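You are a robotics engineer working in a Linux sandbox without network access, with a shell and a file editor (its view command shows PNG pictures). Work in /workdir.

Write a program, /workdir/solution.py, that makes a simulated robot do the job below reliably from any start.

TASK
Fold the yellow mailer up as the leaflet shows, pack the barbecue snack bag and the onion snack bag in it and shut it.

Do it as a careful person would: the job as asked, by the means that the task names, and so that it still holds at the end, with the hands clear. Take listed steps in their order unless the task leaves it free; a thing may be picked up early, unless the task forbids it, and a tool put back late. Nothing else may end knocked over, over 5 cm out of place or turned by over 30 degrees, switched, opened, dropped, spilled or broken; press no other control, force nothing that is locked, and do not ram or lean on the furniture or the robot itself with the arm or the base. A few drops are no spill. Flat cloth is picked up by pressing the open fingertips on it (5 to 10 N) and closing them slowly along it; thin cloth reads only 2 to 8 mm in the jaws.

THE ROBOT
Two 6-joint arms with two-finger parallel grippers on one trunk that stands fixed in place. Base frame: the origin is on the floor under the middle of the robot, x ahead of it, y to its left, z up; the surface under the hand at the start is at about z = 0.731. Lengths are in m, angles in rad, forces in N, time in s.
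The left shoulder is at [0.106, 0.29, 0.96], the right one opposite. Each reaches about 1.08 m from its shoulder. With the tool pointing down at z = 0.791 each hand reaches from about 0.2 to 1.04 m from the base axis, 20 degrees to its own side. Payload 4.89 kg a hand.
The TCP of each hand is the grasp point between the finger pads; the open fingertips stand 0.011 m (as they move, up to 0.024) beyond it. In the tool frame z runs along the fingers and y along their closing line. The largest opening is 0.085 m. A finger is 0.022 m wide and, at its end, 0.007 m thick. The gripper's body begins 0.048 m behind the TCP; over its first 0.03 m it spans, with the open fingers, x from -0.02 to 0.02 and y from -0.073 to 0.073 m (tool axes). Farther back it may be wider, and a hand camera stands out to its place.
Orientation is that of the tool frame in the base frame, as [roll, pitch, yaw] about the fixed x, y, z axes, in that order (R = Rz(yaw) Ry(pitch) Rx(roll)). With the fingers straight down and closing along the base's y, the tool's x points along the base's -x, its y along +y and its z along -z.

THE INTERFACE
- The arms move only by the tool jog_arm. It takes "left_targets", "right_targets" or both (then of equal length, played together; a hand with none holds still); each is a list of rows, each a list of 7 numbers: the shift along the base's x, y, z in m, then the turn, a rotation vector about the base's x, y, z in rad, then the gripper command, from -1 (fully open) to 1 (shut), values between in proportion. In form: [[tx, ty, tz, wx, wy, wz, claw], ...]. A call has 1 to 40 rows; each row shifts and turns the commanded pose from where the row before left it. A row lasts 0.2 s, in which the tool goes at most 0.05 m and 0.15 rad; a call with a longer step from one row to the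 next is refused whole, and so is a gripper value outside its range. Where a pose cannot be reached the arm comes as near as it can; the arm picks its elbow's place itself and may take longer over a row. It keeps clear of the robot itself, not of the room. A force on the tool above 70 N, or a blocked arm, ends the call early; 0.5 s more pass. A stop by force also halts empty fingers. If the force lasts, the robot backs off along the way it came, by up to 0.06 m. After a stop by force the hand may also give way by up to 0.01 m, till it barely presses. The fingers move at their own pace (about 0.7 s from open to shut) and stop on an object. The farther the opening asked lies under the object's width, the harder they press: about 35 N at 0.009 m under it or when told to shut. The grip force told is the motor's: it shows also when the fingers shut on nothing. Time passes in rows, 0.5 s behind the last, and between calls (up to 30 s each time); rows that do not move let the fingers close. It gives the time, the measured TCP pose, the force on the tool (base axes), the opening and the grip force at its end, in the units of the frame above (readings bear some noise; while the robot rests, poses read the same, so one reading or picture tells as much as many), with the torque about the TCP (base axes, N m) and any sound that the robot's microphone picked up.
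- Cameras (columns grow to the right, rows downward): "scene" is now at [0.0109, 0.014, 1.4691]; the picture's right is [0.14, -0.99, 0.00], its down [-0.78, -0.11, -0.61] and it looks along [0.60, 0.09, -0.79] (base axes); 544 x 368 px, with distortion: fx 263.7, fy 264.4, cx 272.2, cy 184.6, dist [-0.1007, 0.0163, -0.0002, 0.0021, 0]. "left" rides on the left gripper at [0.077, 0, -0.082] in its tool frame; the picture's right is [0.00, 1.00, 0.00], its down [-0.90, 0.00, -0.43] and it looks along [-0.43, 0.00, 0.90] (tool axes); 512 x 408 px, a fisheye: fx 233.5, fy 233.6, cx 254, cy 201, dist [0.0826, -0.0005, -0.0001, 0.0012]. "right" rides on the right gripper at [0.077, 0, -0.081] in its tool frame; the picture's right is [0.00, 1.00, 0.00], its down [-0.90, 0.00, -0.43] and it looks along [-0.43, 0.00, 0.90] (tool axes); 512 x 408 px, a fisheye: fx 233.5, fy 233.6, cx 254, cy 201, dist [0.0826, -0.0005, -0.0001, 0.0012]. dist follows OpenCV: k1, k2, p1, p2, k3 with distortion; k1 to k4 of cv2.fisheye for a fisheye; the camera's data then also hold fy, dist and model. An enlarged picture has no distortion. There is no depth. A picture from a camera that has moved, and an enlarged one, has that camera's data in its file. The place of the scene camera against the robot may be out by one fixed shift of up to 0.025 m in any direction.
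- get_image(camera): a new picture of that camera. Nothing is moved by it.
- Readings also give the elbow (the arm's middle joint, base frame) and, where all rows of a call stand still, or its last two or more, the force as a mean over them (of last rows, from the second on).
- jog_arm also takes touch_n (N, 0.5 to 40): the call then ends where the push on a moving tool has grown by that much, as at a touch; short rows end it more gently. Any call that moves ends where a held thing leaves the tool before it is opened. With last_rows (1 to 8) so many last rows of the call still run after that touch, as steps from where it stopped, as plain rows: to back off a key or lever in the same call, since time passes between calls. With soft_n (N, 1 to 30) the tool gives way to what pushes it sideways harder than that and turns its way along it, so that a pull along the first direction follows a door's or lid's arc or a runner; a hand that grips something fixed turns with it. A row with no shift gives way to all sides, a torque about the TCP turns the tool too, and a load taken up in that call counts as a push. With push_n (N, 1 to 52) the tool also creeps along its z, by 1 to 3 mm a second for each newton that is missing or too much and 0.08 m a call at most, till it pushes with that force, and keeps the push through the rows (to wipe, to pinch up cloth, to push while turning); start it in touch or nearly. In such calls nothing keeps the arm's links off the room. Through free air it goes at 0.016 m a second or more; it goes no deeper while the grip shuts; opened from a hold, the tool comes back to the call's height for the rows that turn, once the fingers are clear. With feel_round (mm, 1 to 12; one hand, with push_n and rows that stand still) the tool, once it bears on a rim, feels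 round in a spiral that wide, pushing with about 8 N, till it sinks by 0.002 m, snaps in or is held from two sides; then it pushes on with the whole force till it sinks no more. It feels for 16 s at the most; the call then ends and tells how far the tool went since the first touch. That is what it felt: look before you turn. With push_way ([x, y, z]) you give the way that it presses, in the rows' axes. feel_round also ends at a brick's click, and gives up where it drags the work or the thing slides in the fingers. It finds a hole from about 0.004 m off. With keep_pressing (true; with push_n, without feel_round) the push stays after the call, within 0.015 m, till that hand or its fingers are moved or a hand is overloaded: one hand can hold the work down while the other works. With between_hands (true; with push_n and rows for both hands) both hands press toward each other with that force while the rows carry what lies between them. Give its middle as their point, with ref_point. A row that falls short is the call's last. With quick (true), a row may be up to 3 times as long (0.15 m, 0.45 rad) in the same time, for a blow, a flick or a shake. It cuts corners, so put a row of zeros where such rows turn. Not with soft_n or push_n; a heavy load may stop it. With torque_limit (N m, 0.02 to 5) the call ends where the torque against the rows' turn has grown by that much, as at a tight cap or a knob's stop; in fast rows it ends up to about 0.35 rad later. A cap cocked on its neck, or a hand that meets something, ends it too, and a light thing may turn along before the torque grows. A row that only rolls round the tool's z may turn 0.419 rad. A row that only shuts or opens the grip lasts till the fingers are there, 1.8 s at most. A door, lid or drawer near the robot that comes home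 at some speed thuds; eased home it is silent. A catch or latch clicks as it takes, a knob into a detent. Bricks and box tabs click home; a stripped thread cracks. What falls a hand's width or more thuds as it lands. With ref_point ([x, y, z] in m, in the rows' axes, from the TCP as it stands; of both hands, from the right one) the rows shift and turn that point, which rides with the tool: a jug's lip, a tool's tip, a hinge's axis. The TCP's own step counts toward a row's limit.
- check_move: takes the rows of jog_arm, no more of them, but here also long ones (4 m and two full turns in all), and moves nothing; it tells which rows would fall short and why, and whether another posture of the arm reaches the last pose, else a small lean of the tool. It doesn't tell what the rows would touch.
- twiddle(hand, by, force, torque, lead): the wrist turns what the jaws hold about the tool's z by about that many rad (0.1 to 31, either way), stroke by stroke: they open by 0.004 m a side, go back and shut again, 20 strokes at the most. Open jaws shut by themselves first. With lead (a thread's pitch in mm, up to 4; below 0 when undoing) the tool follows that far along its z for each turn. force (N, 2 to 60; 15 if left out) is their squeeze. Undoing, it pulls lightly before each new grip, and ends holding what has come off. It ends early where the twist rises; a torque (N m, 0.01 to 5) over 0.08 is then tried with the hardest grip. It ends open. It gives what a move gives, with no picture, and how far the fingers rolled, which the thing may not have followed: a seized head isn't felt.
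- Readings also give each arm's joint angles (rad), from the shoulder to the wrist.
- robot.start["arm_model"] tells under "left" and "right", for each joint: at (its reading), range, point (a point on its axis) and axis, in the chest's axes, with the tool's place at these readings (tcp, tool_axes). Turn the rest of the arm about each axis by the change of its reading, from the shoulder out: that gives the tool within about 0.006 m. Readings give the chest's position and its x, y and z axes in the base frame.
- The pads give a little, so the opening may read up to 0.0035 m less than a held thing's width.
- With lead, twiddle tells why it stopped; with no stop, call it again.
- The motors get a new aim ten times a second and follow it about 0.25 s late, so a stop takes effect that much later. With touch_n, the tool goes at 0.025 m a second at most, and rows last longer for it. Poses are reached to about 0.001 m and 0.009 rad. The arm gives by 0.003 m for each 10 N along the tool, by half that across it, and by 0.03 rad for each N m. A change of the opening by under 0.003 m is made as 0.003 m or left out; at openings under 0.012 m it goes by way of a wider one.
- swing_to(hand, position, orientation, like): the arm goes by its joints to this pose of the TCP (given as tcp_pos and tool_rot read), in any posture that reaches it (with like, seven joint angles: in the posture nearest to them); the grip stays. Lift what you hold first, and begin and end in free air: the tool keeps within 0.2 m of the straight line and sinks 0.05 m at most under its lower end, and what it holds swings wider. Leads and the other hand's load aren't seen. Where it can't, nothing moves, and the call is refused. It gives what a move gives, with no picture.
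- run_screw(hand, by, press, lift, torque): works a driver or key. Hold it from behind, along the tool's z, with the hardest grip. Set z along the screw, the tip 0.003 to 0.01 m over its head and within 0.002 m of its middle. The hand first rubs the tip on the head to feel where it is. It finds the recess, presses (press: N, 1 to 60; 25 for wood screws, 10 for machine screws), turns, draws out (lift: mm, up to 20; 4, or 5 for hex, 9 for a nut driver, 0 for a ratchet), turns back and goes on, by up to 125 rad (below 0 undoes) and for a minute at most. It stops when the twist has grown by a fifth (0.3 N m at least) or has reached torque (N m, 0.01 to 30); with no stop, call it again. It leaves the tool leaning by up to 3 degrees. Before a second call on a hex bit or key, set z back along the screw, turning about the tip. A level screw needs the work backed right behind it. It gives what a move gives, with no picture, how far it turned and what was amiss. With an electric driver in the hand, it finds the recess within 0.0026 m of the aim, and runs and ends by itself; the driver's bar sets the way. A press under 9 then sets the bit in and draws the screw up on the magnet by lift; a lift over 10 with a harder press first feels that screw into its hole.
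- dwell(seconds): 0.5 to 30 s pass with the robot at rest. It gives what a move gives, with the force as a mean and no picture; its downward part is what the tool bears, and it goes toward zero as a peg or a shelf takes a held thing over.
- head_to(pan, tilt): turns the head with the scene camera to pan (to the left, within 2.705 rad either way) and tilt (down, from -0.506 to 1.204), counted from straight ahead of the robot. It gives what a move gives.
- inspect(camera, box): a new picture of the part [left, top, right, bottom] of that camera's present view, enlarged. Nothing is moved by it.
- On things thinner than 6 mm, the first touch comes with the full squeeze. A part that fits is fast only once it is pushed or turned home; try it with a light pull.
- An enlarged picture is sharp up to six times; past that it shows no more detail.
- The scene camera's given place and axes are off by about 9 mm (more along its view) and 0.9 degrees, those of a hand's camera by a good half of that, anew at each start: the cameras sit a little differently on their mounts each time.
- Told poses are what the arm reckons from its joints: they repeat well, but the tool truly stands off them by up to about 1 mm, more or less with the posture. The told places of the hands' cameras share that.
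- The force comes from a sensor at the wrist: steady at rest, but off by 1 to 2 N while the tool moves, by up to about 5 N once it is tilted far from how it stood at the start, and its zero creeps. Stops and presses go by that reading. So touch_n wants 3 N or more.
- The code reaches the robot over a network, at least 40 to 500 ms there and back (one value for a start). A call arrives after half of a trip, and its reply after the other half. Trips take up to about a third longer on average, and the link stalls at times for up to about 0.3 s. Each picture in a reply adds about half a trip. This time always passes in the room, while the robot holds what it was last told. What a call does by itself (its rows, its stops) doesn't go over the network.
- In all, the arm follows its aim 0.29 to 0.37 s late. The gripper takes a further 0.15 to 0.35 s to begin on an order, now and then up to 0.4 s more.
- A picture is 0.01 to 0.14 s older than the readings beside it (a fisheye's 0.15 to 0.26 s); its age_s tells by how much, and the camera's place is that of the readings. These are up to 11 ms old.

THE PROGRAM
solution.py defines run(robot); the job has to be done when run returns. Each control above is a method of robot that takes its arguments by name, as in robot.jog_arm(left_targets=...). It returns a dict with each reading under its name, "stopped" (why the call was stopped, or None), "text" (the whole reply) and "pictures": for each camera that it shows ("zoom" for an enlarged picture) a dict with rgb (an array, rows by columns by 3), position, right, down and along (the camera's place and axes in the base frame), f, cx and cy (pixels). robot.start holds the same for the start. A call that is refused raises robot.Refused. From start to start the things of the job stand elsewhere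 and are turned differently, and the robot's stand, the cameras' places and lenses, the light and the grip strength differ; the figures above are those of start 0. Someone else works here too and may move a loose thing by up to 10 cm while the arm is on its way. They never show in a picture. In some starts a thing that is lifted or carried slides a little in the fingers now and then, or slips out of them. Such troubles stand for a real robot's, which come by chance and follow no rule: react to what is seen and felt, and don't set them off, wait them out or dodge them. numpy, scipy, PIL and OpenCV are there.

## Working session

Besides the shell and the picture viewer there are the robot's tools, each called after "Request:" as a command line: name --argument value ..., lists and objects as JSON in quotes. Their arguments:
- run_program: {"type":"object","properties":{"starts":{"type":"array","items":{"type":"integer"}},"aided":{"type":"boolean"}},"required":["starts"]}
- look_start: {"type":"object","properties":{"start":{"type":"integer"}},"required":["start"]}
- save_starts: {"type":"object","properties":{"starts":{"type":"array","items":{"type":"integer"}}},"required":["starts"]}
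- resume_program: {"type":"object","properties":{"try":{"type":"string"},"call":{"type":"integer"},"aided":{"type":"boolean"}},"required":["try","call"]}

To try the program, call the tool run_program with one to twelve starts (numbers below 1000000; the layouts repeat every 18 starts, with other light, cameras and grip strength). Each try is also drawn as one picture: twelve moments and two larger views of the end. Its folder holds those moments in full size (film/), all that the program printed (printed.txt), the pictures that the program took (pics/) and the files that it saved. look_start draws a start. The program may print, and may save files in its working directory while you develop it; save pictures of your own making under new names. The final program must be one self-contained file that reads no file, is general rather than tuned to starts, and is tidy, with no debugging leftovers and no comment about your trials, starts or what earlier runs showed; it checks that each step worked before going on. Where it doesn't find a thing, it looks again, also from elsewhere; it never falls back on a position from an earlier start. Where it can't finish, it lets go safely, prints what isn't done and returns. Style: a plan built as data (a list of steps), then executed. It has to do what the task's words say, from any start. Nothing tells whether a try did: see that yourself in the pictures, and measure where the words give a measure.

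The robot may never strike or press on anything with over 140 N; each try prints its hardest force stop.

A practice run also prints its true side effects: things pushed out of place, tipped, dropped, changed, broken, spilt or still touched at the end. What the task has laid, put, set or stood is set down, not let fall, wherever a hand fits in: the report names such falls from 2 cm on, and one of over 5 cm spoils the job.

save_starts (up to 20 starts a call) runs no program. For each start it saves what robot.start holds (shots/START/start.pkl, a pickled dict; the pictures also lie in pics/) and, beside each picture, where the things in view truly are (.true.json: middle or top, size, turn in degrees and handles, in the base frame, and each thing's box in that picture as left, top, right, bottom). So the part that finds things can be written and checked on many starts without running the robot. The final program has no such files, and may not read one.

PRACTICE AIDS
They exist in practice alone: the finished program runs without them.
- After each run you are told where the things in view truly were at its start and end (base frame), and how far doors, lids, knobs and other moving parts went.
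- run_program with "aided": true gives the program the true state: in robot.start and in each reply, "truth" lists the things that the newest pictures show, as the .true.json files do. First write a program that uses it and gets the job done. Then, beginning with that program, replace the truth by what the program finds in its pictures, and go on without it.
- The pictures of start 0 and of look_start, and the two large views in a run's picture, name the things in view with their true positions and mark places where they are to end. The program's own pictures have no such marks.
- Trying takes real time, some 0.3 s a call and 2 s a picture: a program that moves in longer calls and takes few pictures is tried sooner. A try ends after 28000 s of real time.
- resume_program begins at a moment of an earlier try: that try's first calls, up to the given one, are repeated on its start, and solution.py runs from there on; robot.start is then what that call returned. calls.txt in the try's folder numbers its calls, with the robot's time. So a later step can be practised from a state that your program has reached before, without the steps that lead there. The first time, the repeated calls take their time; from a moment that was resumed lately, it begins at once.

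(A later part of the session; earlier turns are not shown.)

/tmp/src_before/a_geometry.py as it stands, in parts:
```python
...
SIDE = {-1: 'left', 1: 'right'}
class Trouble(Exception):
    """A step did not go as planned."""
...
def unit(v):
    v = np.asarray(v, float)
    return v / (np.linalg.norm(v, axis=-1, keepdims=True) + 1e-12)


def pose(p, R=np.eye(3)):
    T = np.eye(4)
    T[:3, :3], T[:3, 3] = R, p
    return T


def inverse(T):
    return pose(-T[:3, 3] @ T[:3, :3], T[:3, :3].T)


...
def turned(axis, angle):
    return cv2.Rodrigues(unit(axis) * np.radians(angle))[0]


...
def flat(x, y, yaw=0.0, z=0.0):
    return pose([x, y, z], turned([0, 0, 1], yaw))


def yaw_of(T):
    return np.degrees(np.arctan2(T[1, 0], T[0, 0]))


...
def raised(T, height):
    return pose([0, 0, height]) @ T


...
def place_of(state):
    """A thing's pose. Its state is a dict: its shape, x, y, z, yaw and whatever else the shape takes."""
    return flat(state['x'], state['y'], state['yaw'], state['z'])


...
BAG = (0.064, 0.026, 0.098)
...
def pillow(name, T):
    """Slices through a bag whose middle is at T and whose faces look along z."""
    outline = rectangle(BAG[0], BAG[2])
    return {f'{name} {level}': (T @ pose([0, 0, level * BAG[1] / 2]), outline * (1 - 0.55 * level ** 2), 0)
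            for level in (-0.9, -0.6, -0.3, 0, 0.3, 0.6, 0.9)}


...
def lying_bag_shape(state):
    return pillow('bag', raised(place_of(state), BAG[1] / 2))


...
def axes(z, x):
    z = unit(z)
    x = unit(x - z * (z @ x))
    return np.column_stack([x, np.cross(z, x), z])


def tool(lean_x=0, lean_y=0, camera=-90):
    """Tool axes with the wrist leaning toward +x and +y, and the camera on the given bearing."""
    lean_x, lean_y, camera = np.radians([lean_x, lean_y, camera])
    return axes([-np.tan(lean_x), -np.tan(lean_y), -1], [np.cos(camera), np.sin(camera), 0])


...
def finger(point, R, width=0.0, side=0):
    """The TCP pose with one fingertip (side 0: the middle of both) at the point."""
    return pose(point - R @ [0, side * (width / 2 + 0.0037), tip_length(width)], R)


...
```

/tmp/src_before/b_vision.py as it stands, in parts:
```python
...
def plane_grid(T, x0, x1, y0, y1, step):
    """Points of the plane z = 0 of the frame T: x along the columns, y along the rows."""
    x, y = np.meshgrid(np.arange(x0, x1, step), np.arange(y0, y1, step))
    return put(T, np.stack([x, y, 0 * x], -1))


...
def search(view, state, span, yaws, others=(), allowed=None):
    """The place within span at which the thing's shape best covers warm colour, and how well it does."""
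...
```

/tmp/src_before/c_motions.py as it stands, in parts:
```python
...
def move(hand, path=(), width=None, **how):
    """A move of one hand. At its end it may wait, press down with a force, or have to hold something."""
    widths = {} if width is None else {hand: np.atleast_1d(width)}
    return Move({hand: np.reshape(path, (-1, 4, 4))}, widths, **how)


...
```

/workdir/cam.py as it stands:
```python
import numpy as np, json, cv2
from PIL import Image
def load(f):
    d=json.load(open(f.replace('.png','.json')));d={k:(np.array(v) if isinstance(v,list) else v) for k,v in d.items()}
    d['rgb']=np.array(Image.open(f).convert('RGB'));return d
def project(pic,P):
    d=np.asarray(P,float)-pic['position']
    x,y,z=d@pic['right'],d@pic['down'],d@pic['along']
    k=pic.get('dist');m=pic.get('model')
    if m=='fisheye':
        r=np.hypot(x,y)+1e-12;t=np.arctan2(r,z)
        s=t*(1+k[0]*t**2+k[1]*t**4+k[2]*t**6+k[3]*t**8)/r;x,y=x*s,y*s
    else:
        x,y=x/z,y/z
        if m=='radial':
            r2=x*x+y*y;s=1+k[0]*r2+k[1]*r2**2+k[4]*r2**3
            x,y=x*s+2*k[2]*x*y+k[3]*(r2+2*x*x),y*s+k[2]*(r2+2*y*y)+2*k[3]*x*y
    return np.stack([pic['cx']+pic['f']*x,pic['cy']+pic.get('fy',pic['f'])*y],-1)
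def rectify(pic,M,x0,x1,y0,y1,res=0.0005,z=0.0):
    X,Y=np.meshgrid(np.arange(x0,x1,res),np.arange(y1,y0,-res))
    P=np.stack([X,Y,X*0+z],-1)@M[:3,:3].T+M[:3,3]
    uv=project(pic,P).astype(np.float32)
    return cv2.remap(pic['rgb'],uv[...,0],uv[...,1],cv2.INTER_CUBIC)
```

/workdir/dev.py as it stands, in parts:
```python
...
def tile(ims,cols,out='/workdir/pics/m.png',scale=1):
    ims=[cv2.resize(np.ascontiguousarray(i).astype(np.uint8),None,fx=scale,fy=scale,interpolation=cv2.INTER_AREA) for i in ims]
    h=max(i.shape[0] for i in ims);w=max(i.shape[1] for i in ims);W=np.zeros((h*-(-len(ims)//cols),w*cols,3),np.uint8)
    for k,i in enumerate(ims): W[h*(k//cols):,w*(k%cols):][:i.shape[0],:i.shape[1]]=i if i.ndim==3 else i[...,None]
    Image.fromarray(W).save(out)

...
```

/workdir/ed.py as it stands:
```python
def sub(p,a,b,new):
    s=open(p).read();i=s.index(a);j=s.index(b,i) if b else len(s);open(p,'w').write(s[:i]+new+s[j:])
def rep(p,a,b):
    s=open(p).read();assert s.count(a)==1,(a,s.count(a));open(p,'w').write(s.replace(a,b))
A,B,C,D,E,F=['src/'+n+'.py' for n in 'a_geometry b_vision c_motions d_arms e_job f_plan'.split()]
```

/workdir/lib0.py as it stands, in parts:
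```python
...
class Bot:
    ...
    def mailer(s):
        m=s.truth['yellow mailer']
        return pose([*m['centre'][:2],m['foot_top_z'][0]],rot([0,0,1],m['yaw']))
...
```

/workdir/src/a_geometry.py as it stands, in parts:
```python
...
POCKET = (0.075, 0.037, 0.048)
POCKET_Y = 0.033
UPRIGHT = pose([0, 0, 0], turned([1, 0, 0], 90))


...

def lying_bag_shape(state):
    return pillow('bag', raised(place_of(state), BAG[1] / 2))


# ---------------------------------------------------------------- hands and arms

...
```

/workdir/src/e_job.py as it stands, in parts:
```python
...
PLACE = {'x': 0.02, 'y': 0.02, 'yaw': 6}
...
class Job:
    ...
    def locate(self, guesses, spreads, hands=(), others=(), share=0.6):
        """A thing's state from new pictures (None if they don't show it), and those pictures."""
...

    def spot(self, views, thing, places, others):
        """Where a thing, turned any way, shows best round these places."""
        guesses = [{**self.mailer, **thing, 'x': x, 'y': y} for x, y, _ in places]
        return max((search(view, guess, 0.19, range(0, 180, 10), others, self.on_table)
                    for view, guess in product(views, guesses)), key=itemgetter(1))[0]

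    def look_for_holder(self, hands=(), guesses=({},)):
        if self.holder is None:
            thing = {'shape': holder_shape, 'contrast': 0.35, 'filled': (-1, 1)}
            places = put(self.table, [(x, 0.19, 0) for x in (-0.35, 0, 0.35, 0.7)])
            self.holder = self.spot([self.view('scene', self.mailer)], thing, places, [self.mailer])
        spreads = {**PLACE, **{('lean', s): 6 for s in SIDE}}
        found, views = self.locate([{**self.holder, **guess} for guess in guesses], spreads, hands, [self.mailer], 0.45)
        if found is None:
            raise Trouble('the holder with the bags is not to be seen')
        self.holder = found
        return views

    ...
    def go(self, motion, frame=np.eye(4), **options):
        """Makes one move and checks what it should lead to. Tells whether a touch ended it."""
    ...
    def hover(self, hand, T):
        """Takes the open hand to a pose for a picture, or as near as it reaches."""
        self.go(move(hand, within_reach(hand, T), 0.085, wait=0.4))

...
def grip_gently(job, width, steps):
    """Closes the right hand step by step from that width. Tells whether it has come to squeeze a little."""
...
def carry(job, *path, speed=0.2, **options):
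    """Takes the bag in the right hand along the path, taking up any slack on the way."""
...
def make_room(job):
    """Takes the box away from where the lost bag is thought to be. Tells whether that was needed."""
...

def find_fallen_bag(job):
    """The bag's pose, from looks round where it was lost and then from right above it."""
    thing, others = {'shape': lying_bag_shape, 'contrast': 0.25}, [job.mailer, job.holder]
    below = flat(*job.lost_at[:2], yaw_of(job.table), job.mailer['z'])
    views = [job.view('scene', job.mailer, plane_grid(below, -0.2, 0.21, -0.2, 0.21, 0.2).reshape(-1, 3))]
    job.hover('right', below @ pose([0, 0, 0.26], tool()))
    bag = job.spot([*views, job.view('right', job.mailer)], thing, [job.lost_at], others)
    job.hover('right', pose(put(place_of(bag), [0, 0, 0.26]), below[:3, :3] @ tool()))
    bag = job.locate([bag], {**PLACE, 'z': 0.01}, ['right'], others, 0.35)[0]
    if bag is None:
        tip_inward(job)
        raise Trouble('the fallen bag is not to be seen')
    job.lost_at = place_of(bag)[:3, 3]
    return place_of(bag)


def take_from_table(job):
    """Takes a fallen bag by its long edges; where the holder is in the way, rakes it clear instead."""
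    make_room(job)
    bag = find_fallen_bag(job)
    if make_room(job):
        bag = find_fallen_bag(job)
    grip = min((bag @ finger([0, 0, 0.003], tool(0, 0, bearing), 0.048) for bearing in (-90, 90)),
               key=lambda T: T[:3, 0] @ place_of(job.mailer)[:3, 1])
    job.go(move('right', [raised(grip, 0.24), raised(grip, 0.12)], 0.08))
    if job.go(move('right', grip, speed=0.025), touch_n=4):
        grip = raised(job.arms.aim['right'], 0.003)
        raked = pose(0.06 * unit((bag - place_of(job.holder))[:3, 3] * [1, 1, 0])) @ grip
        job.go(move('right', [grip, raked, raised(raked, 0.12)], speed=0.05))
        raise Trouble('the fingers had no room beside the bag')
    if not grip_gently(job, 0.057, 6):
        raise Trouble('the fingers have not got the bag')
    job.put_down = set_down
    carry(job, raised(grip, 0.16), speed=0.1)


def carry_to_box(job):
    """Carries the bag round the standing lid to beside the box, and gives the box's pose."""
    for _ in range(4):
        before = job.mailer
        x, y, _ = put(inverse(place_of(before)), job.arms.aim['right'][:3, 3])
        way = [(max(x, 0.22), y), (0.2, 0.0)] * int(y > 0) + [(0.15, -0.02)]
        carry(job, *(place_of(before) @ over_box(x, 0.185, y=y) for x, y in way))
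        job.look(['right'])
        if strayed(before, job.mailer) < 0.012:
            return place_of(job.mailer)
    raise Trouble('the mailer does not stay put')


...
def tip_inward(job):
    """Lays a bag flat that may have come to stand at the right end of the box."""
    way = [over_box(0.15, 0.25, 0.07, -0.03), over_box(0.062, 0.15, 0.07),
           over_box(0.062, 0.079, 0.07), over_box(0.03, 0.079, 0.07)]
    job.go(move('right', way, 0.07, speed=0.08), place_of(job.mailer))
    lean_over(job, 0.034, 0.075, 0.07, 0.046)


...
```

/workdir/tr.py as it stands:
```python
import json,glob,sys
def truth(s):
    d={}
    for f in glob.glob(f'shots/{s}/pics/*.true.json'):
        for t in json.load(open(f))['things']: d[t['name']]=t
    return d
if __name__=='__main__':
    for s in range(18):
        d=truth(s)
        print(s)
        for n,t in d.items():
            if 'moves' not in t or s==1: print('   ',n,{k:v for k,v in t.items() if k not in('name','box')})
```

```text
truly, at the end (base frame, m): yellow mailer middle [0.502, 0.307, 0.741], turned -110.0 degrees; barbecue snack bag middle [0.568, -0.029, 0.772], turned 60.0 degrees; yellow mailer inside top [0.506, 0.306, 0.742], turned -110.0 degrees; onion snack bag middle [0.551, -0.105, 0.807], turned -59.0 degrees; wooden bag holder middle [0.522, -0.122, 0.764], turned -59.0 degrees; yellow mailer left wall top middle [0.531, 0.386, 0.813], turned to 88.5 degrees (shut 90.0, open 0.0); yellow mailer left lid wing middle [0.593, 0.385, 0.868], turned to -0.0 degrees (shut 90.0, open 0.0); yellow mailer left front ear middle [0.502, 0.396, 0.776], turned to 89.5 degrees (shut 90.0, open 0.0); yellow mailer left outer wall middle [0.532, 0.388, 0.777], turned to 89.6 degrees (shut 90.0, open 0.0);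 yellow mailer left inner wall middle [0.53, 0.383, 0.778], turned to 91.0 degrees (shut 90.0, open 0.0); yellow mailer right lid wing middle [0.519, 0.189, 0.868], turned to -0.0 degrees (shut 90.0, open 0.0); yellow mailer tuck flap middle [0.556, 0.287, 0.955], turned to 0.9 degrees (shut 90.0, open 0.0); yellow mailer left back ear middle [0.561, 0.375, 0.776], turned to 89.5 degrees (shut 90.0, open 0.0); yellow mailer front wall middle [0.449, 0.327, 0.777], turned to 89.3 degrees (shut 90.0, open 0.0); yellow mailer lid middle [0.556, 0.287, 0.868], turned to -0.0 degrees (shut 90.0, open 0.0); yellow mailer right wall top middle [0.473, 0.229, 0.813], turned to 88.8 degrees (shut 90.0, open 0.0)
truly, parts that move: yellow mailer left back ear turns from 90 (shut) to 0 (open) degrees: 0 at the start, -11 to 156.8 on the way, 89.5 at the end; yellow mailer left lid wing turns from 90 (shut) to 0 (open) degrees: 0 at the start, -0.1 to 0.3 on the way, -0 at the end; yellow mailer left outer wall turns from 90 (shut) to 0 (open) degrees: -0 at the start, -0 to 90.4 on the way, 89.6 at the end; yellow mailer left wall top turns from 90 (shut) to 0 (open) degrees: 0 at the start, 0 to 103.9 on the way, 88.5 at the end; yellow mailer left inner wall turns from 90 (shut) to 0 (open) degrees: 0 at the start, 0 to 105.6 on the way, 91 at the end; yellow mailer right inner wall turns from 90 (shut) to 0 (open) degrees: 0 at the start, 0 to 104.7 on the way, 90.7 at the end; yellow mailer back wall turns from 90 (shut) to 0 (open) degrees: -0 at the start, -0 to 145.9 on the way, 89.4 at the end; yellow mailer lid turns from 90 (shut) to 0 (open) degrees: -0 at the start, -0 to 13 on the way, -0 at the end
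pack the barbecue snack bag: the bag has slipped out
pack the barbecue snack bag: the fallen bag is not to be seen
pack the barbecue snack bag: the fallen bag is not to be seen
pack the barbecue snack bag: the fallen bag is not to be seen
pack the barbecue snack bag: the fallen bag is not to be seen
pack the barbecue snack bag: the fallen bag is not to be seen
Not done: pack the barbecue snack bag; pack the onion snack bag; fold the right wing in; fold the tuck flap over; fold the left wing in; shut the lid

start 216: the program ran to its end; ended at 784 s after 384 calls; force stops 0; side effects: none; picture: runs/084_start216/film.png
truly, at the start (base frame, m): yellow mailer middle [0.519, 0.26, 0.73], turned -25.0 degrees; barbecue snack bag middle [0.618, -0.052, 0.796], turned 11.0 degrees; yellow mailer inside top [0.521, 0.264, 0.731], turned -25.0 degrees; onion snack bag middle [0.605, 0.013, 0.796], turned 11.0 degrees; yellow mailer left lid wing middle [0.502, 0.471, 0.73], turned to 0.0 degrees (shut 90.0, open 0.0); yellow mailer left back ear middle [0.459, 0.388, 0.73], turned to 0.0 degrees (shut 90.0, open 0.0); yellow mailer lid middle [0.597, 0.426, 0.73], turned to 0.0 degrees (shut 90.0, open 0.0); yellow mailer back wall middle [0.558, 0.344, 0.73], turned to -0.0 degrees (shut 90.0, open 0.0); yellow mailer left outer wall middle [0.409, 0.312, 0.73], turned to -0.0 degrees (shut 90.0, open 0.0); yellow mailer left wall top middle [0.374, 0.328, 0.73], turned to -0.0 degrees (shut 90.0, open 0.0); yellow mailer left inner wall middle [0.34, 0.344, 0.73], turned to -0.0 degrees (shut 90.0, open 0.0); yellow mailer tuck flap middle [0.634, 0.505, 0.73], turned to -0.0 degrees (shut 90.0, open 0.0); wooden bag holder middle [0.611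, -0.02, 0.753], turned 11.0 degrees; yellow mailer right lid wing middle [0.692, 0.382, 0.73], turned to 0.0 degrees (shut 90.0, open 0.0); yellow mailer left front ear middle [0.383, 0.224, 0.73], turned to -0.0 degrees (shut 90.0, open 0.0); yellow mailer right back ear middle [0.656, 0.296, 0.73], turned to 0.0 degrees (shut 90.0, open 0.0)
truly, at the end (base frame, m): wooden bag holder middle [0.611, -0.019, 0.753], turned 11.0 degrees; yellow mailer left wall top middle [0.556, 0.364, 0.802], turned to 89.7 degrees (shut 90.0, open 0.0); yellow mailer left outer wall middle [0.556, 0.367, 0.767], turned to 89.6 degrees (shut 90.0, open 0.0); yellow mailer left lid wing middle [0.555, 0.358, 0.773], turned to 89.2 degrees (shut 90.0, open 0.0); yellow mailer left inner wall middle [0.555, 0.362, 0.767], turned to 89.7 degrees (shut 90.0, open 0.0); bag spout middle [0.735, -0.199, 0.762], turned -86.0 degrees; yellow mailer front wall middle [0.483, 0.295, 0.766], turned to 89.3 degrees (shut 90.0, open 0.0); yellow mailer tuck flap middle [0.485, 0.294, 0.765], turned to 88.6 degrees (shut 90.0, open 0.0); yellow mailer right wall top middle [0.52, 0.201, 0.802], turned to 88.5 degrees (shut 90.0, open 0.0); yellow mailer lid middle [0.538, 0.283, 0.8], turned to 91.1 degrees (shut 90.0, open 0.0); yellow mailer right outer wall middle [0.52, 0.198, 0.767], turned to 89.6 degrees (shut 90.0, open 0.0); yellow mailer right lid wing middle [0.522, 0.206, 0.773], turned to 89.2 degrees (shut 90.0, open 0.0); yellow mailer right inner wall middle [0.521, 0.203, 0.767], turned to 91.0 degrees (shut 90.0, open 0.0); yellow mailer right front ear middle [0.489, 0.208, 0.765], turned to 89.5 degrees (shut 90.0, open 0.0); spacer sleeve middle [0.795, -0.265, 0.797],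 turned -86.0 degrees; yellow mailer back wall middle [0.592, 0.271, 0.766], turned to 91.1 degrees (shut 90.0, open 0.0)
truly, parts that move: yellow mailer left lid wing turns from 90 (shut) to 0 (open) degrees: 0 at the start, -0.3 to 157.9 on the way, 89.2 at the end; yellow mailer left back ear turns from 90 (shut) to 0 (open) degrees: 0 at the start, -11.8 to 153 on the way, 89.5 at the end; yellow mailer lid turns from 90 (shut) to 0 (open) degrees: 0 at the start, 0 to 91.1 on the way, 91.1 at the end; yellow mailer back wall turns from 90 (shut) to 0 (open) degrees: -0 at the start, -0 to 146.3 on the way, 91.1 at the end; yellow mailer left outer wall turns from 90 (shut) to 0 (open) degrees: -0 at the start, -0 to 90.3 on the way, 89.6 at the end; yellow mailer left wall top turns from 90 (shut) to 0 (open) degrees: -0 at the start, -0 to 104.1 on the way, 89.7 at the end; yellow mailer left inner wall turns from 90 (shut) to 0 (open) degrees: -0 at the start, -0 to 105.7 on the way, 89.7 at the end; yellow mailer tuck flap turns from 90 (shut) to 0 (open) degrees: -0 at the start, -0 to 113.4 on the way, 88.6 at the end
The mailer is folded up, packed and shut.

start 217: the program ran to its end; ended at 972 s after 442 calls; force stops 0; side effects: none; picture: runs/084_start217/film.png
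truly, at the start (base frame, m): yellow mailer middle [0.578, 0.194, 0.737], turned -92.0 degrees; barbecue snack bag middle [0.612, -0.114, 0.804], turned -38.0 degrees; yellow mailer inside top [0.582, 0.194, 0.738], turned -92.0 degrees; onion snack bag middle [0.652, -0.062, 0.804], turned -37.0 degrees; yellow mailer left outer wall middle [0.582, 0.316, 0.737], turned to 0.0 degrees (shut 90.0, open 0.0); yellow mailer left wall top middle [0.584, 0.354, 0.737], turned to -0.0 degrees (shut 90.0, open 0.0); yellow mailer left front ear middle [0.492, 0.306, 0.737], turned to -0.0 degrees (shut 90.0, open 0.0); wooden bag holder middle [0.631, -0.088, 0.761], turned -38.0 degrees; yellow mailer left inner wall middle [0.585, 0.392, 0.737], turned to -0.0 degrees (shut 90.0, open 0.0); yellow mailer left back ear middle [0.672, 0.299, 0.737], turned to 0.0 degrees (shut 90.0, open 0.0); yellow mailer front wall middle [0.486, 0.197, 0.737], turned to -0.0 degrees (shut 90.0, open 0.0); yellow mailer back wall middle [0.67, 0.19, 0.737], turned to 0.0 degrees (shut 90.0, open 0.0); yellow mailer right inner wall middle [0.57, -0.004, 0.737], turned to -0.0 degrees (shut 90.0, open 0.0); bag spout middle [0.792, -0.236, 0.769], turned -86.0 degrees; yellow mailer left lid wing middle [0.765, 0.291, 0.737], turned to -0.0 degrees (shut 90.0, open 0.0); yellow mailer right wall top middle [0.571, 0.034, 0.737], turned to -0.0 degrees (shut 90.0, open 0.0)
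truly, at the end (base frame, m): yellow mailer middle [0.573, 0.242, 0.737], turned -112.0 degrees; wooden bag holder middle [0.63, -0.088, 0.76], turned -37.0 degrees; yellow mailer left wall top middle [0.604, 0.32, 0.809], turned to 89.7 degrees (shut 90.0, open 0.0); yellow mailer left outer wall middle [0.605, 0.322, 0.773], turned to 89.6 degrees (shut 90.0, open 0.0); yellow mailer left lid wing middle [0.602, 0.313, 0.78], turned to 91.1 degrees (shut 90.0, open 0.0); yellow mailer left inner wall middle [0.603, 0.317, 0.774], turned to 89.8 degrees (shut 90.0, open 0.0); yellow mailer right wall top middle [0.541, 0.165, 0.809], turned to 88.4 degrees (shut 90.0, open 0.0); yellow mailer front wall middle [0.521, 0.263, 0.773], turned to 89.3 degrees (shut 90.0, open 0.0); yellow mailer tuck flap middle [0.522, 0.263, 0.772], turned to 88.6 degrees (shut 90.0, open 0.0); bag spout middle [0.792, -0.236, 0.769], turned -86.0 degrees; yellow mailer right outer wall middle [0.54, 0.162, 0.773], turned to 89.6 degrees (shut 90.0, open 0.0); yellow mailer lid middle [0.573, 0.242, 0.807], turned to 91.1 degrees (shut 90.0, open 0.0); yellow mailer right lid wing middle [0.544, 0.17, 0.78], turned to 89.5 degrees (shut 90.0, open 0.0); yellow mailer right inner wall middle [0.542, 0.167, 0.774], turned to 91.1 degrees (shut 90.0, open 0.0); yellow mailer right front ear middle [0.512, 0.176, 0.772], turned to 89.5 degrees (shut 90.0, open 0.0); yellow mailer back wall middle [0.624, 0.221, 0.773], turned to 91.1 degrees (shut 90.0, open 0.0)
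truly, parts that move: yellow mailer left outer wall turns from 90 (shut) to 0 (open) degrees: 0 at the start, 0 to 90.3 on the way, 89.6 at the end; yellow mailer left wall top turns from 90 (shut) to 0 (open) degrees: -0 at the start, -0 to 104.2 on the way, 89.7 at the end; yellow mailer left front ear turns from 90 (shut) to 0 (open) degrees: -0 at the start, -26.8 to 148.7 on the way, 89.5 at the end; yellow mailer left inner wall turns from 90 (shut) to 0 (open) degrees: -0 at the start, -0 to 95.8 on the way, 89.8 at the end; yellow mailer left back ear turns from 90 (shut) to 0 (open) degrees: 0 at the start, -11.4 to 152.5 on the way, 89.5 at the end; yellow mailer front wall turns from 90 (shut) to 0 (open) degrees: -0 at the start, -0 to 149.1 on the way, 89.3 at the end; yellow mailer back wall turns from 90 (shut) to 0 (open) degrees: 0 at the start, 0 to 146.1 on the way, 91.1 at the end; yellow mailer right inner wall turns from 90 (shut) to 0 (open) degrees: -0 at the start, -0 to 104.5 on the way, 91.1 at the end
pack the onion snack bag: the bag has slipped out
The mailer is folded up, packed and shut.

start 218: the program ran to its end; ended at 729 s after 363 calls; force stops 0; side effects: none; picture: runs/084_start218/film.png
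truly, at the start (base frame, m): yellow mailer middle [0.688, -0.054, 0.723], turned -110.0 degrees; barbecue snack bag middle [0.522, -0.384, 0.788], turned -105.0 degrees; yellow mailer inside top [0.692, -0.056, 0.724], turned -110.0 degrees; onion snack bag middle [0.586, -0.401, 0.788], turned -105.0 degrees; yellow mailer left front ear middle [0.642, 0.079, 0.723], turned to -0.0 degrees (shut 90.0, open 0.0); yellow mailer left outer wall middle [0.731, 0.06, 0.723], turned to -0.0 degrees (shut 90.0, open 0.0); yellow mailer left wall top middle [0.744, 0.096, 0.723], turned to 0.0 degrees (shut 90.0, open 0.0); yellow mailer front wall middle [0.603, -0.022, 0.723], turned to 0.0 degrees (shut 90.0, open 0.0); yellow mailer left inner wall middle [0.758, 0.131, 0.723], turned to 0.0 degrees (shut 90.0, open 0.0); wooden bag holder middle [0.554, -0.392, 0.746], turned -105.0 degrees; yellow mailer left back ear middle [0.811, 0.016, 0.723], turned to 0.0 degrees (shut 90.0, open 0.0); yellow mailer right front ear middle [0.566, -0.124, 0.723], turned to -0.0 degrees (shut 90.0, open 0.0); bag spout middle [0.719, -0.613, 0.755], turned -104.0 degrees; yellow mailer back wall middle [0.775, -0.086, 0.723], turned to -0.0 degrees (shut 90.0, open 0.0); yellow mailer right inner wall middle [0.619, -0.24, 0.723], turned to 0.0 degrees (shut 90.0, open 0.0); yellow mailer right outer wall middle [0.646, -0.168, 0.723], turned to -0.0 degrees (shut 90.0, open 0.0)
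truly, at the end (base frame, m): yellow mailer middle [0.653, 0.145, 0.723], turned -85.0 degrees; wooden bag holder middle [0.553, -0.392, 0.746], turned -105.0 degrees; yellow mailer left wall top middle [0.646, 0.228, 0.795], turned to 89.7 degrees (shut 90.0, open 0.0); yellow mailer left outer wall middle [0.646, 0.231, 0.759], turned to 89.6 degrees (shut 90.0, open 0.0); yellow mailer left lid wing middle [0.647, 0.223, 0.765], turned to 89.2 degrees (shut 90.0, open 0.0); yellow mailer left inner wall middle [0.646, 0.226, 0.759], turned to 89.8 degrees (shut 90.0, open 0.0); yellow mailer left front ear middle [0.615, 0.226, 0.757], turned to 89.5 degrees (shut 90.0, open 0.0); yellow mailer lid middle [0.653, 0.145, 0.793], turned to 91.1 degrees (shut 90.0, open 0.0); yellow mailer back wall middle [0.708, 0.149, 0.759], turned to 91.0 degrees (shut 90.0, open 0.0); yellow mailer tuck flap middle [0.599, 0.141, 0.758], turned to 88.6 degrees (shut 90.0, open 0.0); yellow mailer front wall middle [0.597, 0.14, 0.758], turned to 89.3 degrees (shut 90.0, open 0.0); yellow mailer right wall top middle [0.66, 0.061, 0.795], turned to 88.8 degrees (shut 90.0, open 0.0); yellow mailer right front ear middle [0.628, 0.059, 0.757], turned to 89.5 degrees (shut 90.0, open 0.0); yellow mailer right outer wall middle [0.66, 0.059, 0.759], turned to 89.6 degrees (shut 90.0, open 0.0); yellow mailer right lid wing middle [0.66, 0.067, 0.765], turned to 89.2 degrees (shut 90.0, open 0.0); yellow mailer right inner wall middle [0.659, 0.064, 0.759], turned to 90.6 degrees (shut 90.0, open 0.0)
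truly, parts that move: yellow mailer left front ear turns from 90 (shut) to 0 (open) degrees: -0 at the start, -27.7 to 149.1 on the way, 89.5 at the end; yellow mailer left outer wall turns from 90 (shut) to 0 (open) degrees: -0 at the start, -0 to 90.3 on the way, 89.6 at the end; yellow mailer left wall top turns from 90 (shut) to 0 (open) degrees: 0 at the start, 0 to 104.1 on the way, 89.7 at the end; yellow mailer front wall turns from 90 (shut) to 0 (open) degrees: 0 at the start, 0 to 149.8 on the way, 89.3 at the end; yellow mailer left inner wall turns from 90 (shut) to 0 (open) degrees: 0 at the start, 0 to 106.9 on the way, 89.8 at the end; yellow mailer left back ear turns from 90 (shut) to 0 (open) degrees: 0 at the start, -11.8 to 153.6 on the way, 89.5 at the end; yellow mailer right front ear turns from 90 (shut) to 0 (open) degrees: -0 at the start, -27.7 to 145.4 on the way, 89.5 at the end; yellow mailer back wall turns from 90 (shut) to 0 (open) degrees: -0 at the start, -0 to 146.3 on the way, 91 at the end
The mailer is folded up, packed and shut.

start 219: the program ran to its end; ended at 742 s after 378 calls; force stops 0; side effects: none; picture: runs/084_start219/film.png
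truly, at the start (base frame, m): yellow mailer middle [0.582, 0.17, 0.736], turned -153.0 degrees; barbecue snack bag middle [0.436, -0.122, 0.802], turned -88.0 degrees; yellow mailer inside top [0.584, 0.166, 0.737], turned -153.0 degrees; onion snack bag middle [0.502, -0.12, 0.802], turned -88.0 degrees; bag spout middle [0.615, -0.321, 0.768], turned -103.0 degrees; spacer sleeve middle [0.653, -0.401, 0.803], turned -103.0 degrees; yellow mailer left front ear middle [0.638, 0.3, 0.736], turned to -0.0 degrees (shut 90.0, open 0.0); yellow mailer front wall middle [0.541, 0.252, 0.736], turned to 0.0 degrees (shut 90.0, open 0.0); yellow mailer left outer wall middle [0.691, 0.226, 0.736], turned to -0.0 degrees (shut 90.0, open 0.0); yellow mailer left wall top middle [0.725, 0.243, 0.736], turned to 0.0 degrees (shut 90.0, open 0.0); spill dish middle [0.765, -0.386, 0.748], turned -103.0 degrees; yellow mailer left inner wall middle [0.759, 0.26, 0.736], turned to 0.0 degrees (shut 90.0, open 0.0); yellow mailer right front ear middle [0.445, 0.201, 0.736], turned to -0.0 degrees (shut 90.0, open 0.0); yellow mailer left back ear middle [0.72, 0.139, 0.736], turned to 0.0 degrees (shut 90.0, open 0.0); yellow mailer tuck flap middle [0.705, -0.071, 0.736], turned to -0.0 degrees (shut 90.0, open 0.0); yellow mailer back wall middle [0.624, 0.088, 0.736], turned to -0.0 degrees (shut 90.0, open 0.0)
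truly, at the end (base frame, m): yellow mailer left wall top middle [0.566, 0.347, 0.808], turned to 88.7 degrees (shut 90.0, open 0.0); wooden bag holder middle [0.469, -0.121, 0.759], turned -88.0 degrees; yellow mailer left front ear middle [0.536, 0.354, 0.771], turned to 89.5 degrees (shut 90.0, open 0.0); yellow mailer left outer wall middle [0.567, 0.349, 0.773], turned to 89.6 degrees (shut 90.0, open 0.0); yellow mailer left lid wing middle [0.565, 0.341, 0.779], turned to 89.2 degrees (shut 90.0, open 0.0); yellow mailer left inner wall middle [0.566, 0.344, 0.773], turned to 90.7 degrees (shut 90.0, open 0.0); bag spout middle [0.615, -0.321, 0.768], turned -103.0 degrees; yellow mailer lid middle [0.547, 0.265, 0.806], turned to 91.1 degrees (shut 90.0, open 0.0); spacer sleeve middle [0.653, -0.401, 0.803], turned -103.0 degrees; yellow mailer front wall middle [0.492, 0.278, 0.772], turned to 89.3 degrees (shut 90.0, open 0.0); yellow mailer tuck flap middle [0.494, 0.277, 0.771], turned to 88.6 degrees (shut 90.0, open 0.0); yellow mailer back wall middle [0.601, 0.253, 0.772], turned to 91.1 degrees (shut 90.0, open 0.0); ring arm middle [0.547, -0.508, 0.743], turned -13.0 degrees; yellow mailer right wall top middle [0.529, 0.183, 0.808], turned to 88.7 degrees (shut 90.0, open 0.0); yellow mailer right lid wing middle [0.53, 0.189, 0.779], turned to 89.2 degrees (shut 90.0, open 0.0); yellow mailer right inner wall middle [0.529, 0.186, 0.773], turned to 90.7 degrees (shut 90.0, open 0.0)
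truly, parts that move: yellow mailer left front ear turns from 90 (shut) to 0 (open) degrees: -0 at the start, -25.8 to 145.2 on the way, 89.5 at the end; yellow mailer front wall turns from 90 (shut) to 0 (open) degrees: 0 at the start, 0 to 148.8 on the way, 89.3 at the end; yellow mailer left outer wall turns from 90 (shut) to 0 (open) degrees: -0 at the start, -0 to 90.3 on the way, 89.6 at the end; yellow mailer left wall top turns from 90 (shut) to 0 (open) degrees: 0 at the start, 0 to 104 on the way, 88.7 at the end; yellow mailer left inner wall turns from 90 (shut) to 0 (open) degrees: 0 at the start, 0 to 104.6 on the way, 90.7 at the end; yellow mailer right front ear turns from 90 (shut) to 0 (open) degrees: -0 at the start, -25.8 to 144.7 on the way, 89.5 at the end; yellow mailer left back ear turns from 90 (shut) to 0 (open) degrees: 0 at the start, -12.8 to 153.1 on the way, 89.5 at the end; yellow mailer tuck flap turns from 90 (shut) to 0 (open) degrees: -0 at the start, -0 to 116.3 on the way, 88.6 at the end
The mailer is folded up, packed and shut.
```

```bash
cd /workdir && cp solution.py old/solution_084.py && cp -r src old/src_084; ls runs/084_start215/pics | grep png | tail -62 | tr '\n' ' '; echo; sed -n 225,300p runs/084_start215/calls.txt | tr '\n' ';'
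```

```text
275_right.png 278_zoom.png 286_zoom.png 290_zoom.png 291_right.png 307_zoom.png 308_right.png 312_zoom.png 313_right.png 315_zoom.png 323_zoom.png 324_zoom.png 326_right.png 329_zoom.png 330_right.png 331_scene.png 333_zoom.png 334_right.png 343_zoom.png 344_right.png 349_zoom.png 350_right.png 351_zoom.png 353_right.png 356_zoom.png 357_right.png 358_scene.png 360_zoom.png 361_right.png 370_zoom.png 371_right.png 376_zoom.png 377_right.png 378_zoom.png 380_right.png 383_zoom.png 384_right.png 385_scene.png 387_zoom.png 388_right.png 397_zoom.png 398_right.png 402_zoom.png 403_right.png 404_zoom.png 407_right.png 410_zoom.png 411_right.png 412_scene.png 414_zoom.png 415_right.png 424_zoom.png 425_right.png 429_zoom.png 430_right.png 431_zoom.png 434_right.png 437_zoom.png 438_right.png 439_scene.png 441_zoom.png 442_right.png 
225 477.9 s jog_arm;226 479.4 s jog_arm;227 481.4 s jog_arm;228 482.8 s jog_arm;229 484.6 s jog_arm;230 486.5 s jog_arm;231 487.9 s jog_arm;232 489.1 s dwell;233 489.2 s inspect;234 489.6 s get_image;235 489.8 s get_image;236 493.5 s jog_arm;237 500.5 s jog_arm;238 500.6 s inspect;239 502.2 s jog_arm;240 505.2 s jog_arm;241 507.1 s jog_arm;242 509.1 s jog_arm;243 510.3 s jog_arm;244 515.3 s jog_arm;245 515.5 s inspect;246 517.2 s jog_arm;247 519.7 s jog_arm;248 520.9 s dwell;249 521.1 s inspect;250 521.4 s get_image;251 522.9 s jog_arm;252 525.9 s jog_arm;253 527.9 s jog_arm;254 529.7 s jog_arm;255 531.6 s jog_arm;256 533.4 s jog_arm;257 536.0 s jog_arm;258 537.4 s jog_arm;259 538.8 s jog_arm;260 540.7 s jog_arm;261 542.9 s jog_arm;262 545.3 s jog_arm;263 548.1 s jog_arm;264 549.3 s dwell;265 549.5 s inspect;266 549.7 s get_image;267 553.7 s jog_arm;268 556.1 s jog_arm;269 557.2 s dwell;270 557.4 s inspect;271 557.7 s get_image;272 562.9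 s jog_arm;273 563.1 s inspect;274 564.6 s jog_arm;275 566.6 s jog_arm;276 568.4 s jog_arm;277 570.1 s jog_arm;278 571.3 s jog_arm;279 576.3 s jog_arm;280 576.4 s inspect;281 576.8 s inspect;282 579.0 s jog_arm;283 579.2 s get_image;284 581.5 s jog_arm;285 582.6 s dwell;286 582.8 s inspect;287 583.1 s get_image;288 583.4 s get_image;289 584.7 s dwell;290 584.9 s inspect;291 585.2 s get_image;292 592.5 s jog_arm;293 595.7 s jog_arm;294 597.7 s jog_arm;295 599.3 s jog_arm;296 601.5 s jog_arm;297 605.1 s jog_arm;298 608.3 s jog_arm;299 609.5 s dwell;300 609.6 s inspect;
```

View /workdir/runs/084_start215/film.png

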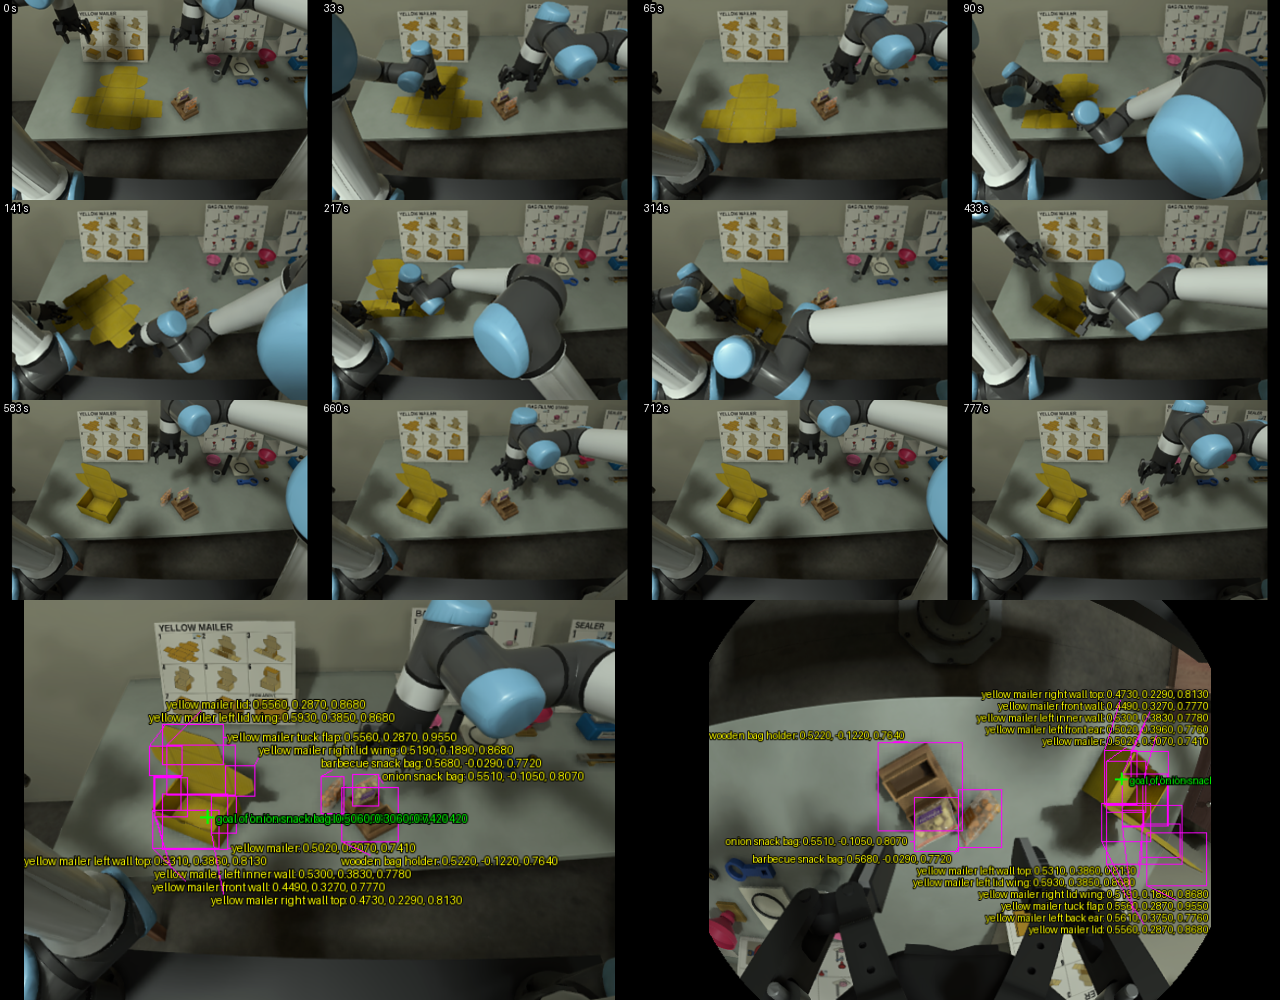

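```bash
cd /workdir && python3 -c "
exec(open('dev.py').read())
fs=['runs/084_start215/pics/%s.png'%n for n in '323_zoom 324_zoom 326_right 329_zoom 330_right 334_right'.split()]
ims=[np.array(Image.open(f).convert('RGB')) for f in fs]
tile(ims,3,scale=1.0)
"
```

```text
(no output)
```

View /workdir/pics/m.png

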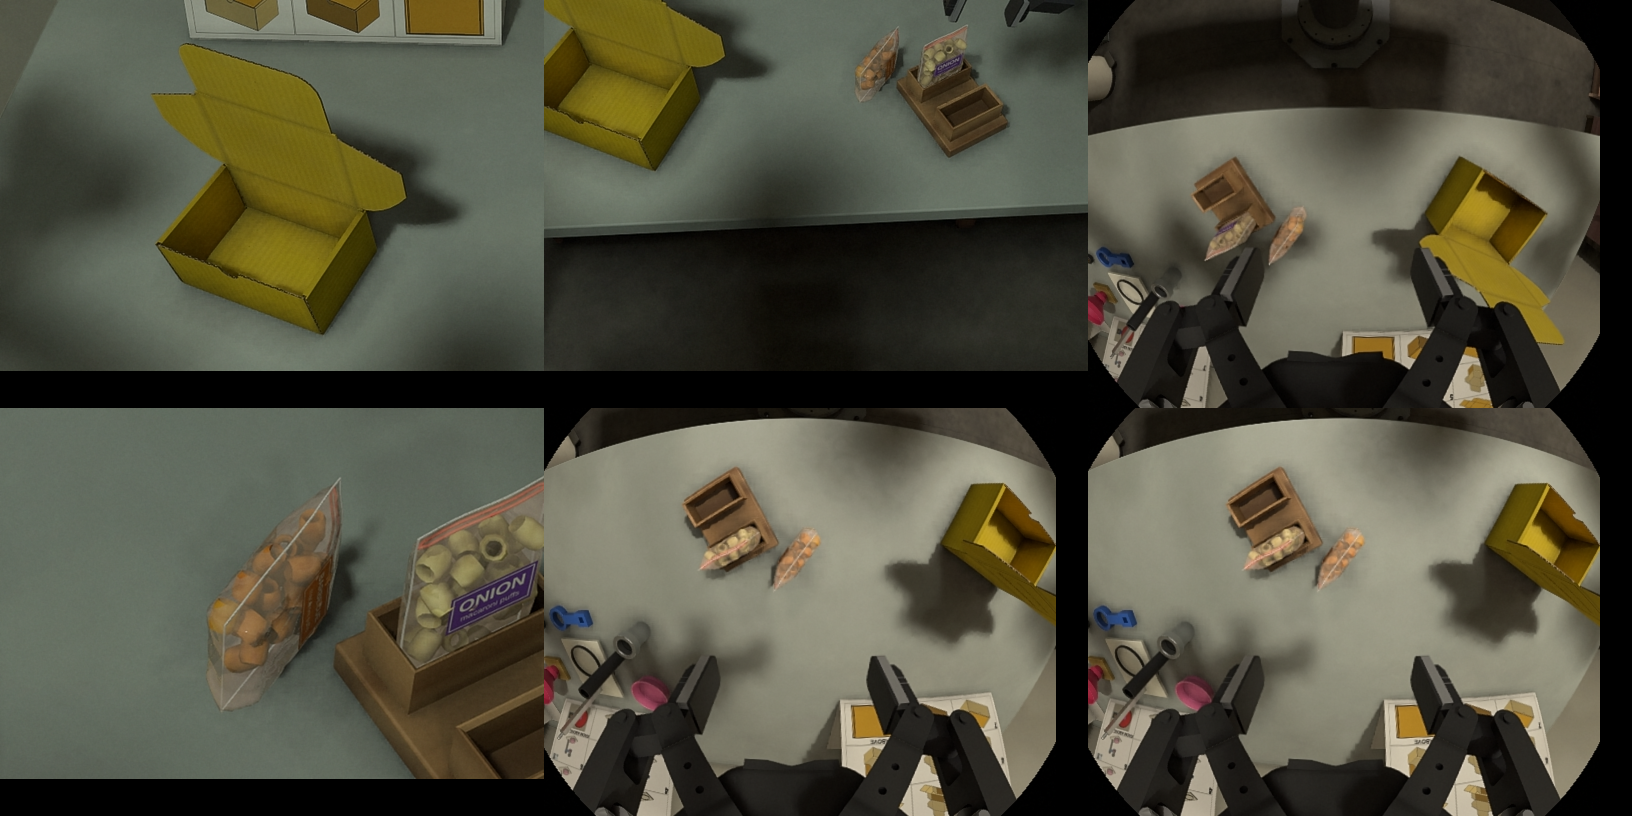

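```bash
cd /workdir && python3 - <<'EOF'
exec(open('ed.py').read())
sub(A,"def lying_bag_shape(state):","# ---------------------------------------------------------------- hands and arms",'''def loose_pose(state):
    """The middle of a bag on the table. It may be rolled up onto a long edge, or pitched up onto an end."""
    R = turned([0, 1, 0], state['roll']) @ turned([1, 0, 0], state['pitch'])
    return place_of(state) @ pose([0, 0, abs(R[2]) @ [BAG[0], BAG[2], BAG[1]] / 2], R)


def loose_bag_shape(state):
    return pillow('bag', loose_pose(state))


''')
rep(A,"POCKET_Y = 0.033\n","POCKET_Y = 0.033\nSTANCES = ((0, 0), (90, 0), (0, 90), (45, 0), (-45, 0), (0, 45), (0, -45))\n")
sub(E,"    def spot(self, views, thing, places, others):","    def look_for_holder",'''    def spot(self, views, things, places, others):
        """Where one of these things, turned any way, shows best round these places."""
        guesses = [{**self.mailer, **thing, 'x': x, 'y': y} for thing, (x, y, _) in product(things, places)]
        return max((search(view, guess, 0.19, range(0, 180, 10), others, self.on_table)
                    for view, guess in product(views, guesses)), key=itemgetter(1))[0]

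''')
rep(E,"self.mailer)], thing, places, [self.mailer])","self.mailer)], [thing], places, [self.mailer])")
sub(E,"def find_fallen_bag(job):","def carry_to_box(job):",'''def find_fallen_bag(job):
    """The bag's pose, from looks round where it was lost and then from right above it."""
    things = [{'shape': loose_bag_shape, 'contrast': 0.25, 'roll': roll, 'pitch': pitch} for roll, pitch in STANCES]
    others, below = [job.mailer, job.holder], flat(*job.lost_at[:2], yaw_of(job.table), job.mailer['z'])
    views = [job.view('scene', job.mailer, plane_grid(below, -0.2, 0.21, -0.2, 0.21, 0.2).reshape(-1, 3))]
    job.hover('right', below @ pose([0, 0, 0.26], tool()))
    rough = place_of(job.spot([*views, job.view('right', job.mailer)], things[:3], [job.lost_at], others))[:3, 3]
    job.hover('right', pose(rough + [0, 0, 0.26], below[:3, :3] @ tool()))
    above = [job.view('right', job.mailer)]
    guesses = [job.spot(above, [thing], [rough], others) for thing in things]
    bag = job.locate(guesses, {**PLACE, 'z': 0.01, 'roll': 8, 'pitch': 8}, ['right'], others, 0.35)[0]
    if bag is None:
        tip_inward(job)
        raise Trouble('the fallen bag is not to be seen')
    job.lost_at = place_of(bag)[:3, 3]
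    return loose_pose(bag)


def rake(job, ways):
    """Draws the lowered fingers along whichever of these ways leads to the most open bit of table."""
    start = raised(job.arms.aim['right'], 0.003)

    def openness(T):
        apart = [np.linalg.norm((T - place_of(thing))[:2, 3]) for thing in (job.holder, job.mailer)]
        return min((inverse(job.table) @ T)[1, 3], min(apart) - 0.08)

    end = max((pose(0.065 * way) @ start for way in ways), key=openness)
    job.go(move('right', [start, end, raised(end, 0.12)], speed=0.05))


def reach_round(job, bag):
    """Tells whether the fingers got down beside a flat bag; one that stands or is hemmed in is raked aside."""
    standing = abs(bag[2, 2]) < 0.55
    across = unit(bag[:3, 2 if standing else 0] * [1, 1, 0])
    height = 2 * bag[2, 3] - job.mailer['z'] - 0.022 if standing else job.mailer['z'] + 0.003
    R = min((axes([0, 0, -1], np.cross(across, [0, 0, s])) for s in SIDE),
            key=lambda R: R[:, 0] @ place_of(job.mailer)[:3, 1])
    grip = finger([*bag[:2, 3], height], R, 0.048)
    job.go(move('right', [raised(grip, 0.22), raised(grip, 0.12)], 0.056 if standing else 0.08))
    hemmed_in = job.go(move('right', grip, speed=0.025), touch_n=4)
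    if standing or hemmed_in:
        rake(job, [turned([0, 0, 1], turn) @ across for turn in range(0, 360, 180 if standing else 20)])
    return not (standing or hemmed_in)


def take_from_table(job):
    """Takes a fallen bag by its long edges."""
    make_room(job)
    for _ in range(4):
        bag = find_fallen_bag(job)
        if not make_room(job) and reach_round(job, bag):
            break
    else:
        raise Trouble('the fingers have no room beside the bag')
    if not grip_gently(job, 0.057, 6):
        raise Trouble('the fingers have not got the bag')
    job.put_down = set_down
    carry(job, raised(job.arms.aim['right'], 0.16), speed=0.1)


''')
EOF
grep -l "lying_" runs/*/log.txt | tr '\n' ' '; echo; for r in 080_start202 084_start212 084_start214 084_start217; do echo $r; ls runs/$r/pics | grep png | awk -F_ '$1>280' | tr '\n' ' ' | cut -c1-600; echo; done; ls old/*.py; ls runs/*/step09.pkl | tail -22 | tr '\n' ' '
```

```text
runs/063_start39/log.txt 
080_start202
286_zoom.png 290_zoom.png 291_right.png 303_zoom.png 304_right.png 313_zoom.png 314_right.png 318_zoom.png 319_right.png 322_zoom.png 329_zoom.png 330_zoom.png 332_right.png 335_zoom.png 336_right.png 338_zoom.png 346_zoom.png 347_zoom.png 349_right.png 352_zoom.png 353_right.png 364_zoom.png 371_zoom.png 376_zoom.png 377_right.png 386_zoom.png 387_right.png 392_zoom.png 393_right.png 406_zoom.png 407_right.png 415_zoom.png 416_right.png 419_zoom.png 424_zoom.png 433_zoom.png 434_left.png 435_right.png 438_zoom.png 443_zoom.png 451_zoom.png 452_left.png 453_right.png 456_zoom.png 460_zoom.png 

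084_start212
290_zoom.png 291_left.png 292_right.png 296_zoom.png 303_zoom.png 307_zoom.png 308_right.png 319_zoom.png 320_right.png 331_zoom.png 332_right.png 341_zoom.png 342_right.png 353_zoom.png 354_right.png 362_zoom.png 363_right.png 366_zoom.png 372_zoom.png 380_zoom.png 381_left.png 382_right.png 386_zoom.png 391_zoom.png 398_zoom.png 399_left.png 400_right.png 403_zoom.png 408_zoom.png 416_zoom.png 417_left.png 418_right.png 421_zoom.png 427_zoom.png 437_zoom.png 438_left.png 439_right.png 

084_start214
283_zoom.png 287_zoom.png 288_right.png 304_zoom.png 305_right.png 309_zoom.png 310_right.png 311_zoom.png 313_right.png 317_zoom.png 318_right.png 330_zoom.png 331_right.png 340_zoom.png 341_right.png 346_zoom.png 347_right.png 358_zoom.png 359_right.png 367_zoom.png 368_right.png 372_zoom.png 377_zoom.png 386_zoom.png 387_left.png 388_right.png 392_zoom.png 397_zoom.png 404_zoom.png 405_left.png 406_right.png 410_zoom.png 414_zoom.png 422_zoom.png 423_left.png 424_right.png 427_zoom.png 433_zoom.png 443_zoom.png 444_left.png 445_right.png 

084_start217
285_zoom.png 286_left.png 287_right.png 290_zoom.png 298_zoom.png 302_zoom.png 303_right.png 315_zoom.png 316_right.png 324_zoom.png 325_right.png 331_zoom.png 332_right.png 352_zoom.png 353_right.png 357_zoom.png 358_right.png 360_zoom.png 367_zoom.png 368_zoom.png 371_right.png 374_zoom.png 375_right.png 389_zoom.png 396_zoom.png 401_zoom.png 402_right.png 410_zoom.png 411_right.png 415_zoom.png 420_zoom.png 429_zoom.png 430_left.png 431_right.png 435_zoom.png 441_zoom.png 449_zoom.png 450_left.png 451_right.png 455_zoom.png 460_zoom.png 468_zoom.png 469_left.png 470_right.png 473_zoom.png 4

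old/a1.py
old/a2.py
old/close.py
old/d1.py
old/d2.py
old/d2_old.py
old/d3.py
old/e1.py
old/e2.py
old/e3.py
old/e4.py
old/e5.py
old/e6.py
old/e7.py
old/g.py
old/g2.py
old/g3.py
old/g4.py
old/g5.py
old/lib0.py
old/solution_080.py
old/solution_084.py
old/t1.py
old/t2.py
old/t3.py
old/t4.py
old/x_drops.py
old/x_regrip.py
runs/050_start27/step09.pkl runs/050_start29/step09.pkl runs/050_start30/step09.pkl runs/053_start39/step09.pkl runs/061_start39/step09.pkl runs/062_start39/step09.pkl runs/063_start39/step09.pkl runs/065_start113/step09.pkl runs/065_start117/step09.pkl runs/065_start28/step09.pkl runs/065_start33/step09.pkl runs/065_start34/step09.pkl runs/065_start38/step09.pkl runs/069_start38/step09.pkl runs/072_start36/step09.pkl runs/072_start42/step09.pkl runs/072_start44/step09.pkl runs/072_start49/step09.pkl runs/072_start50/step09.pkl runs/072_start53/step09.pkl runs/072_start55/step09.pkl runs/072_start58/step09.pkl 
```

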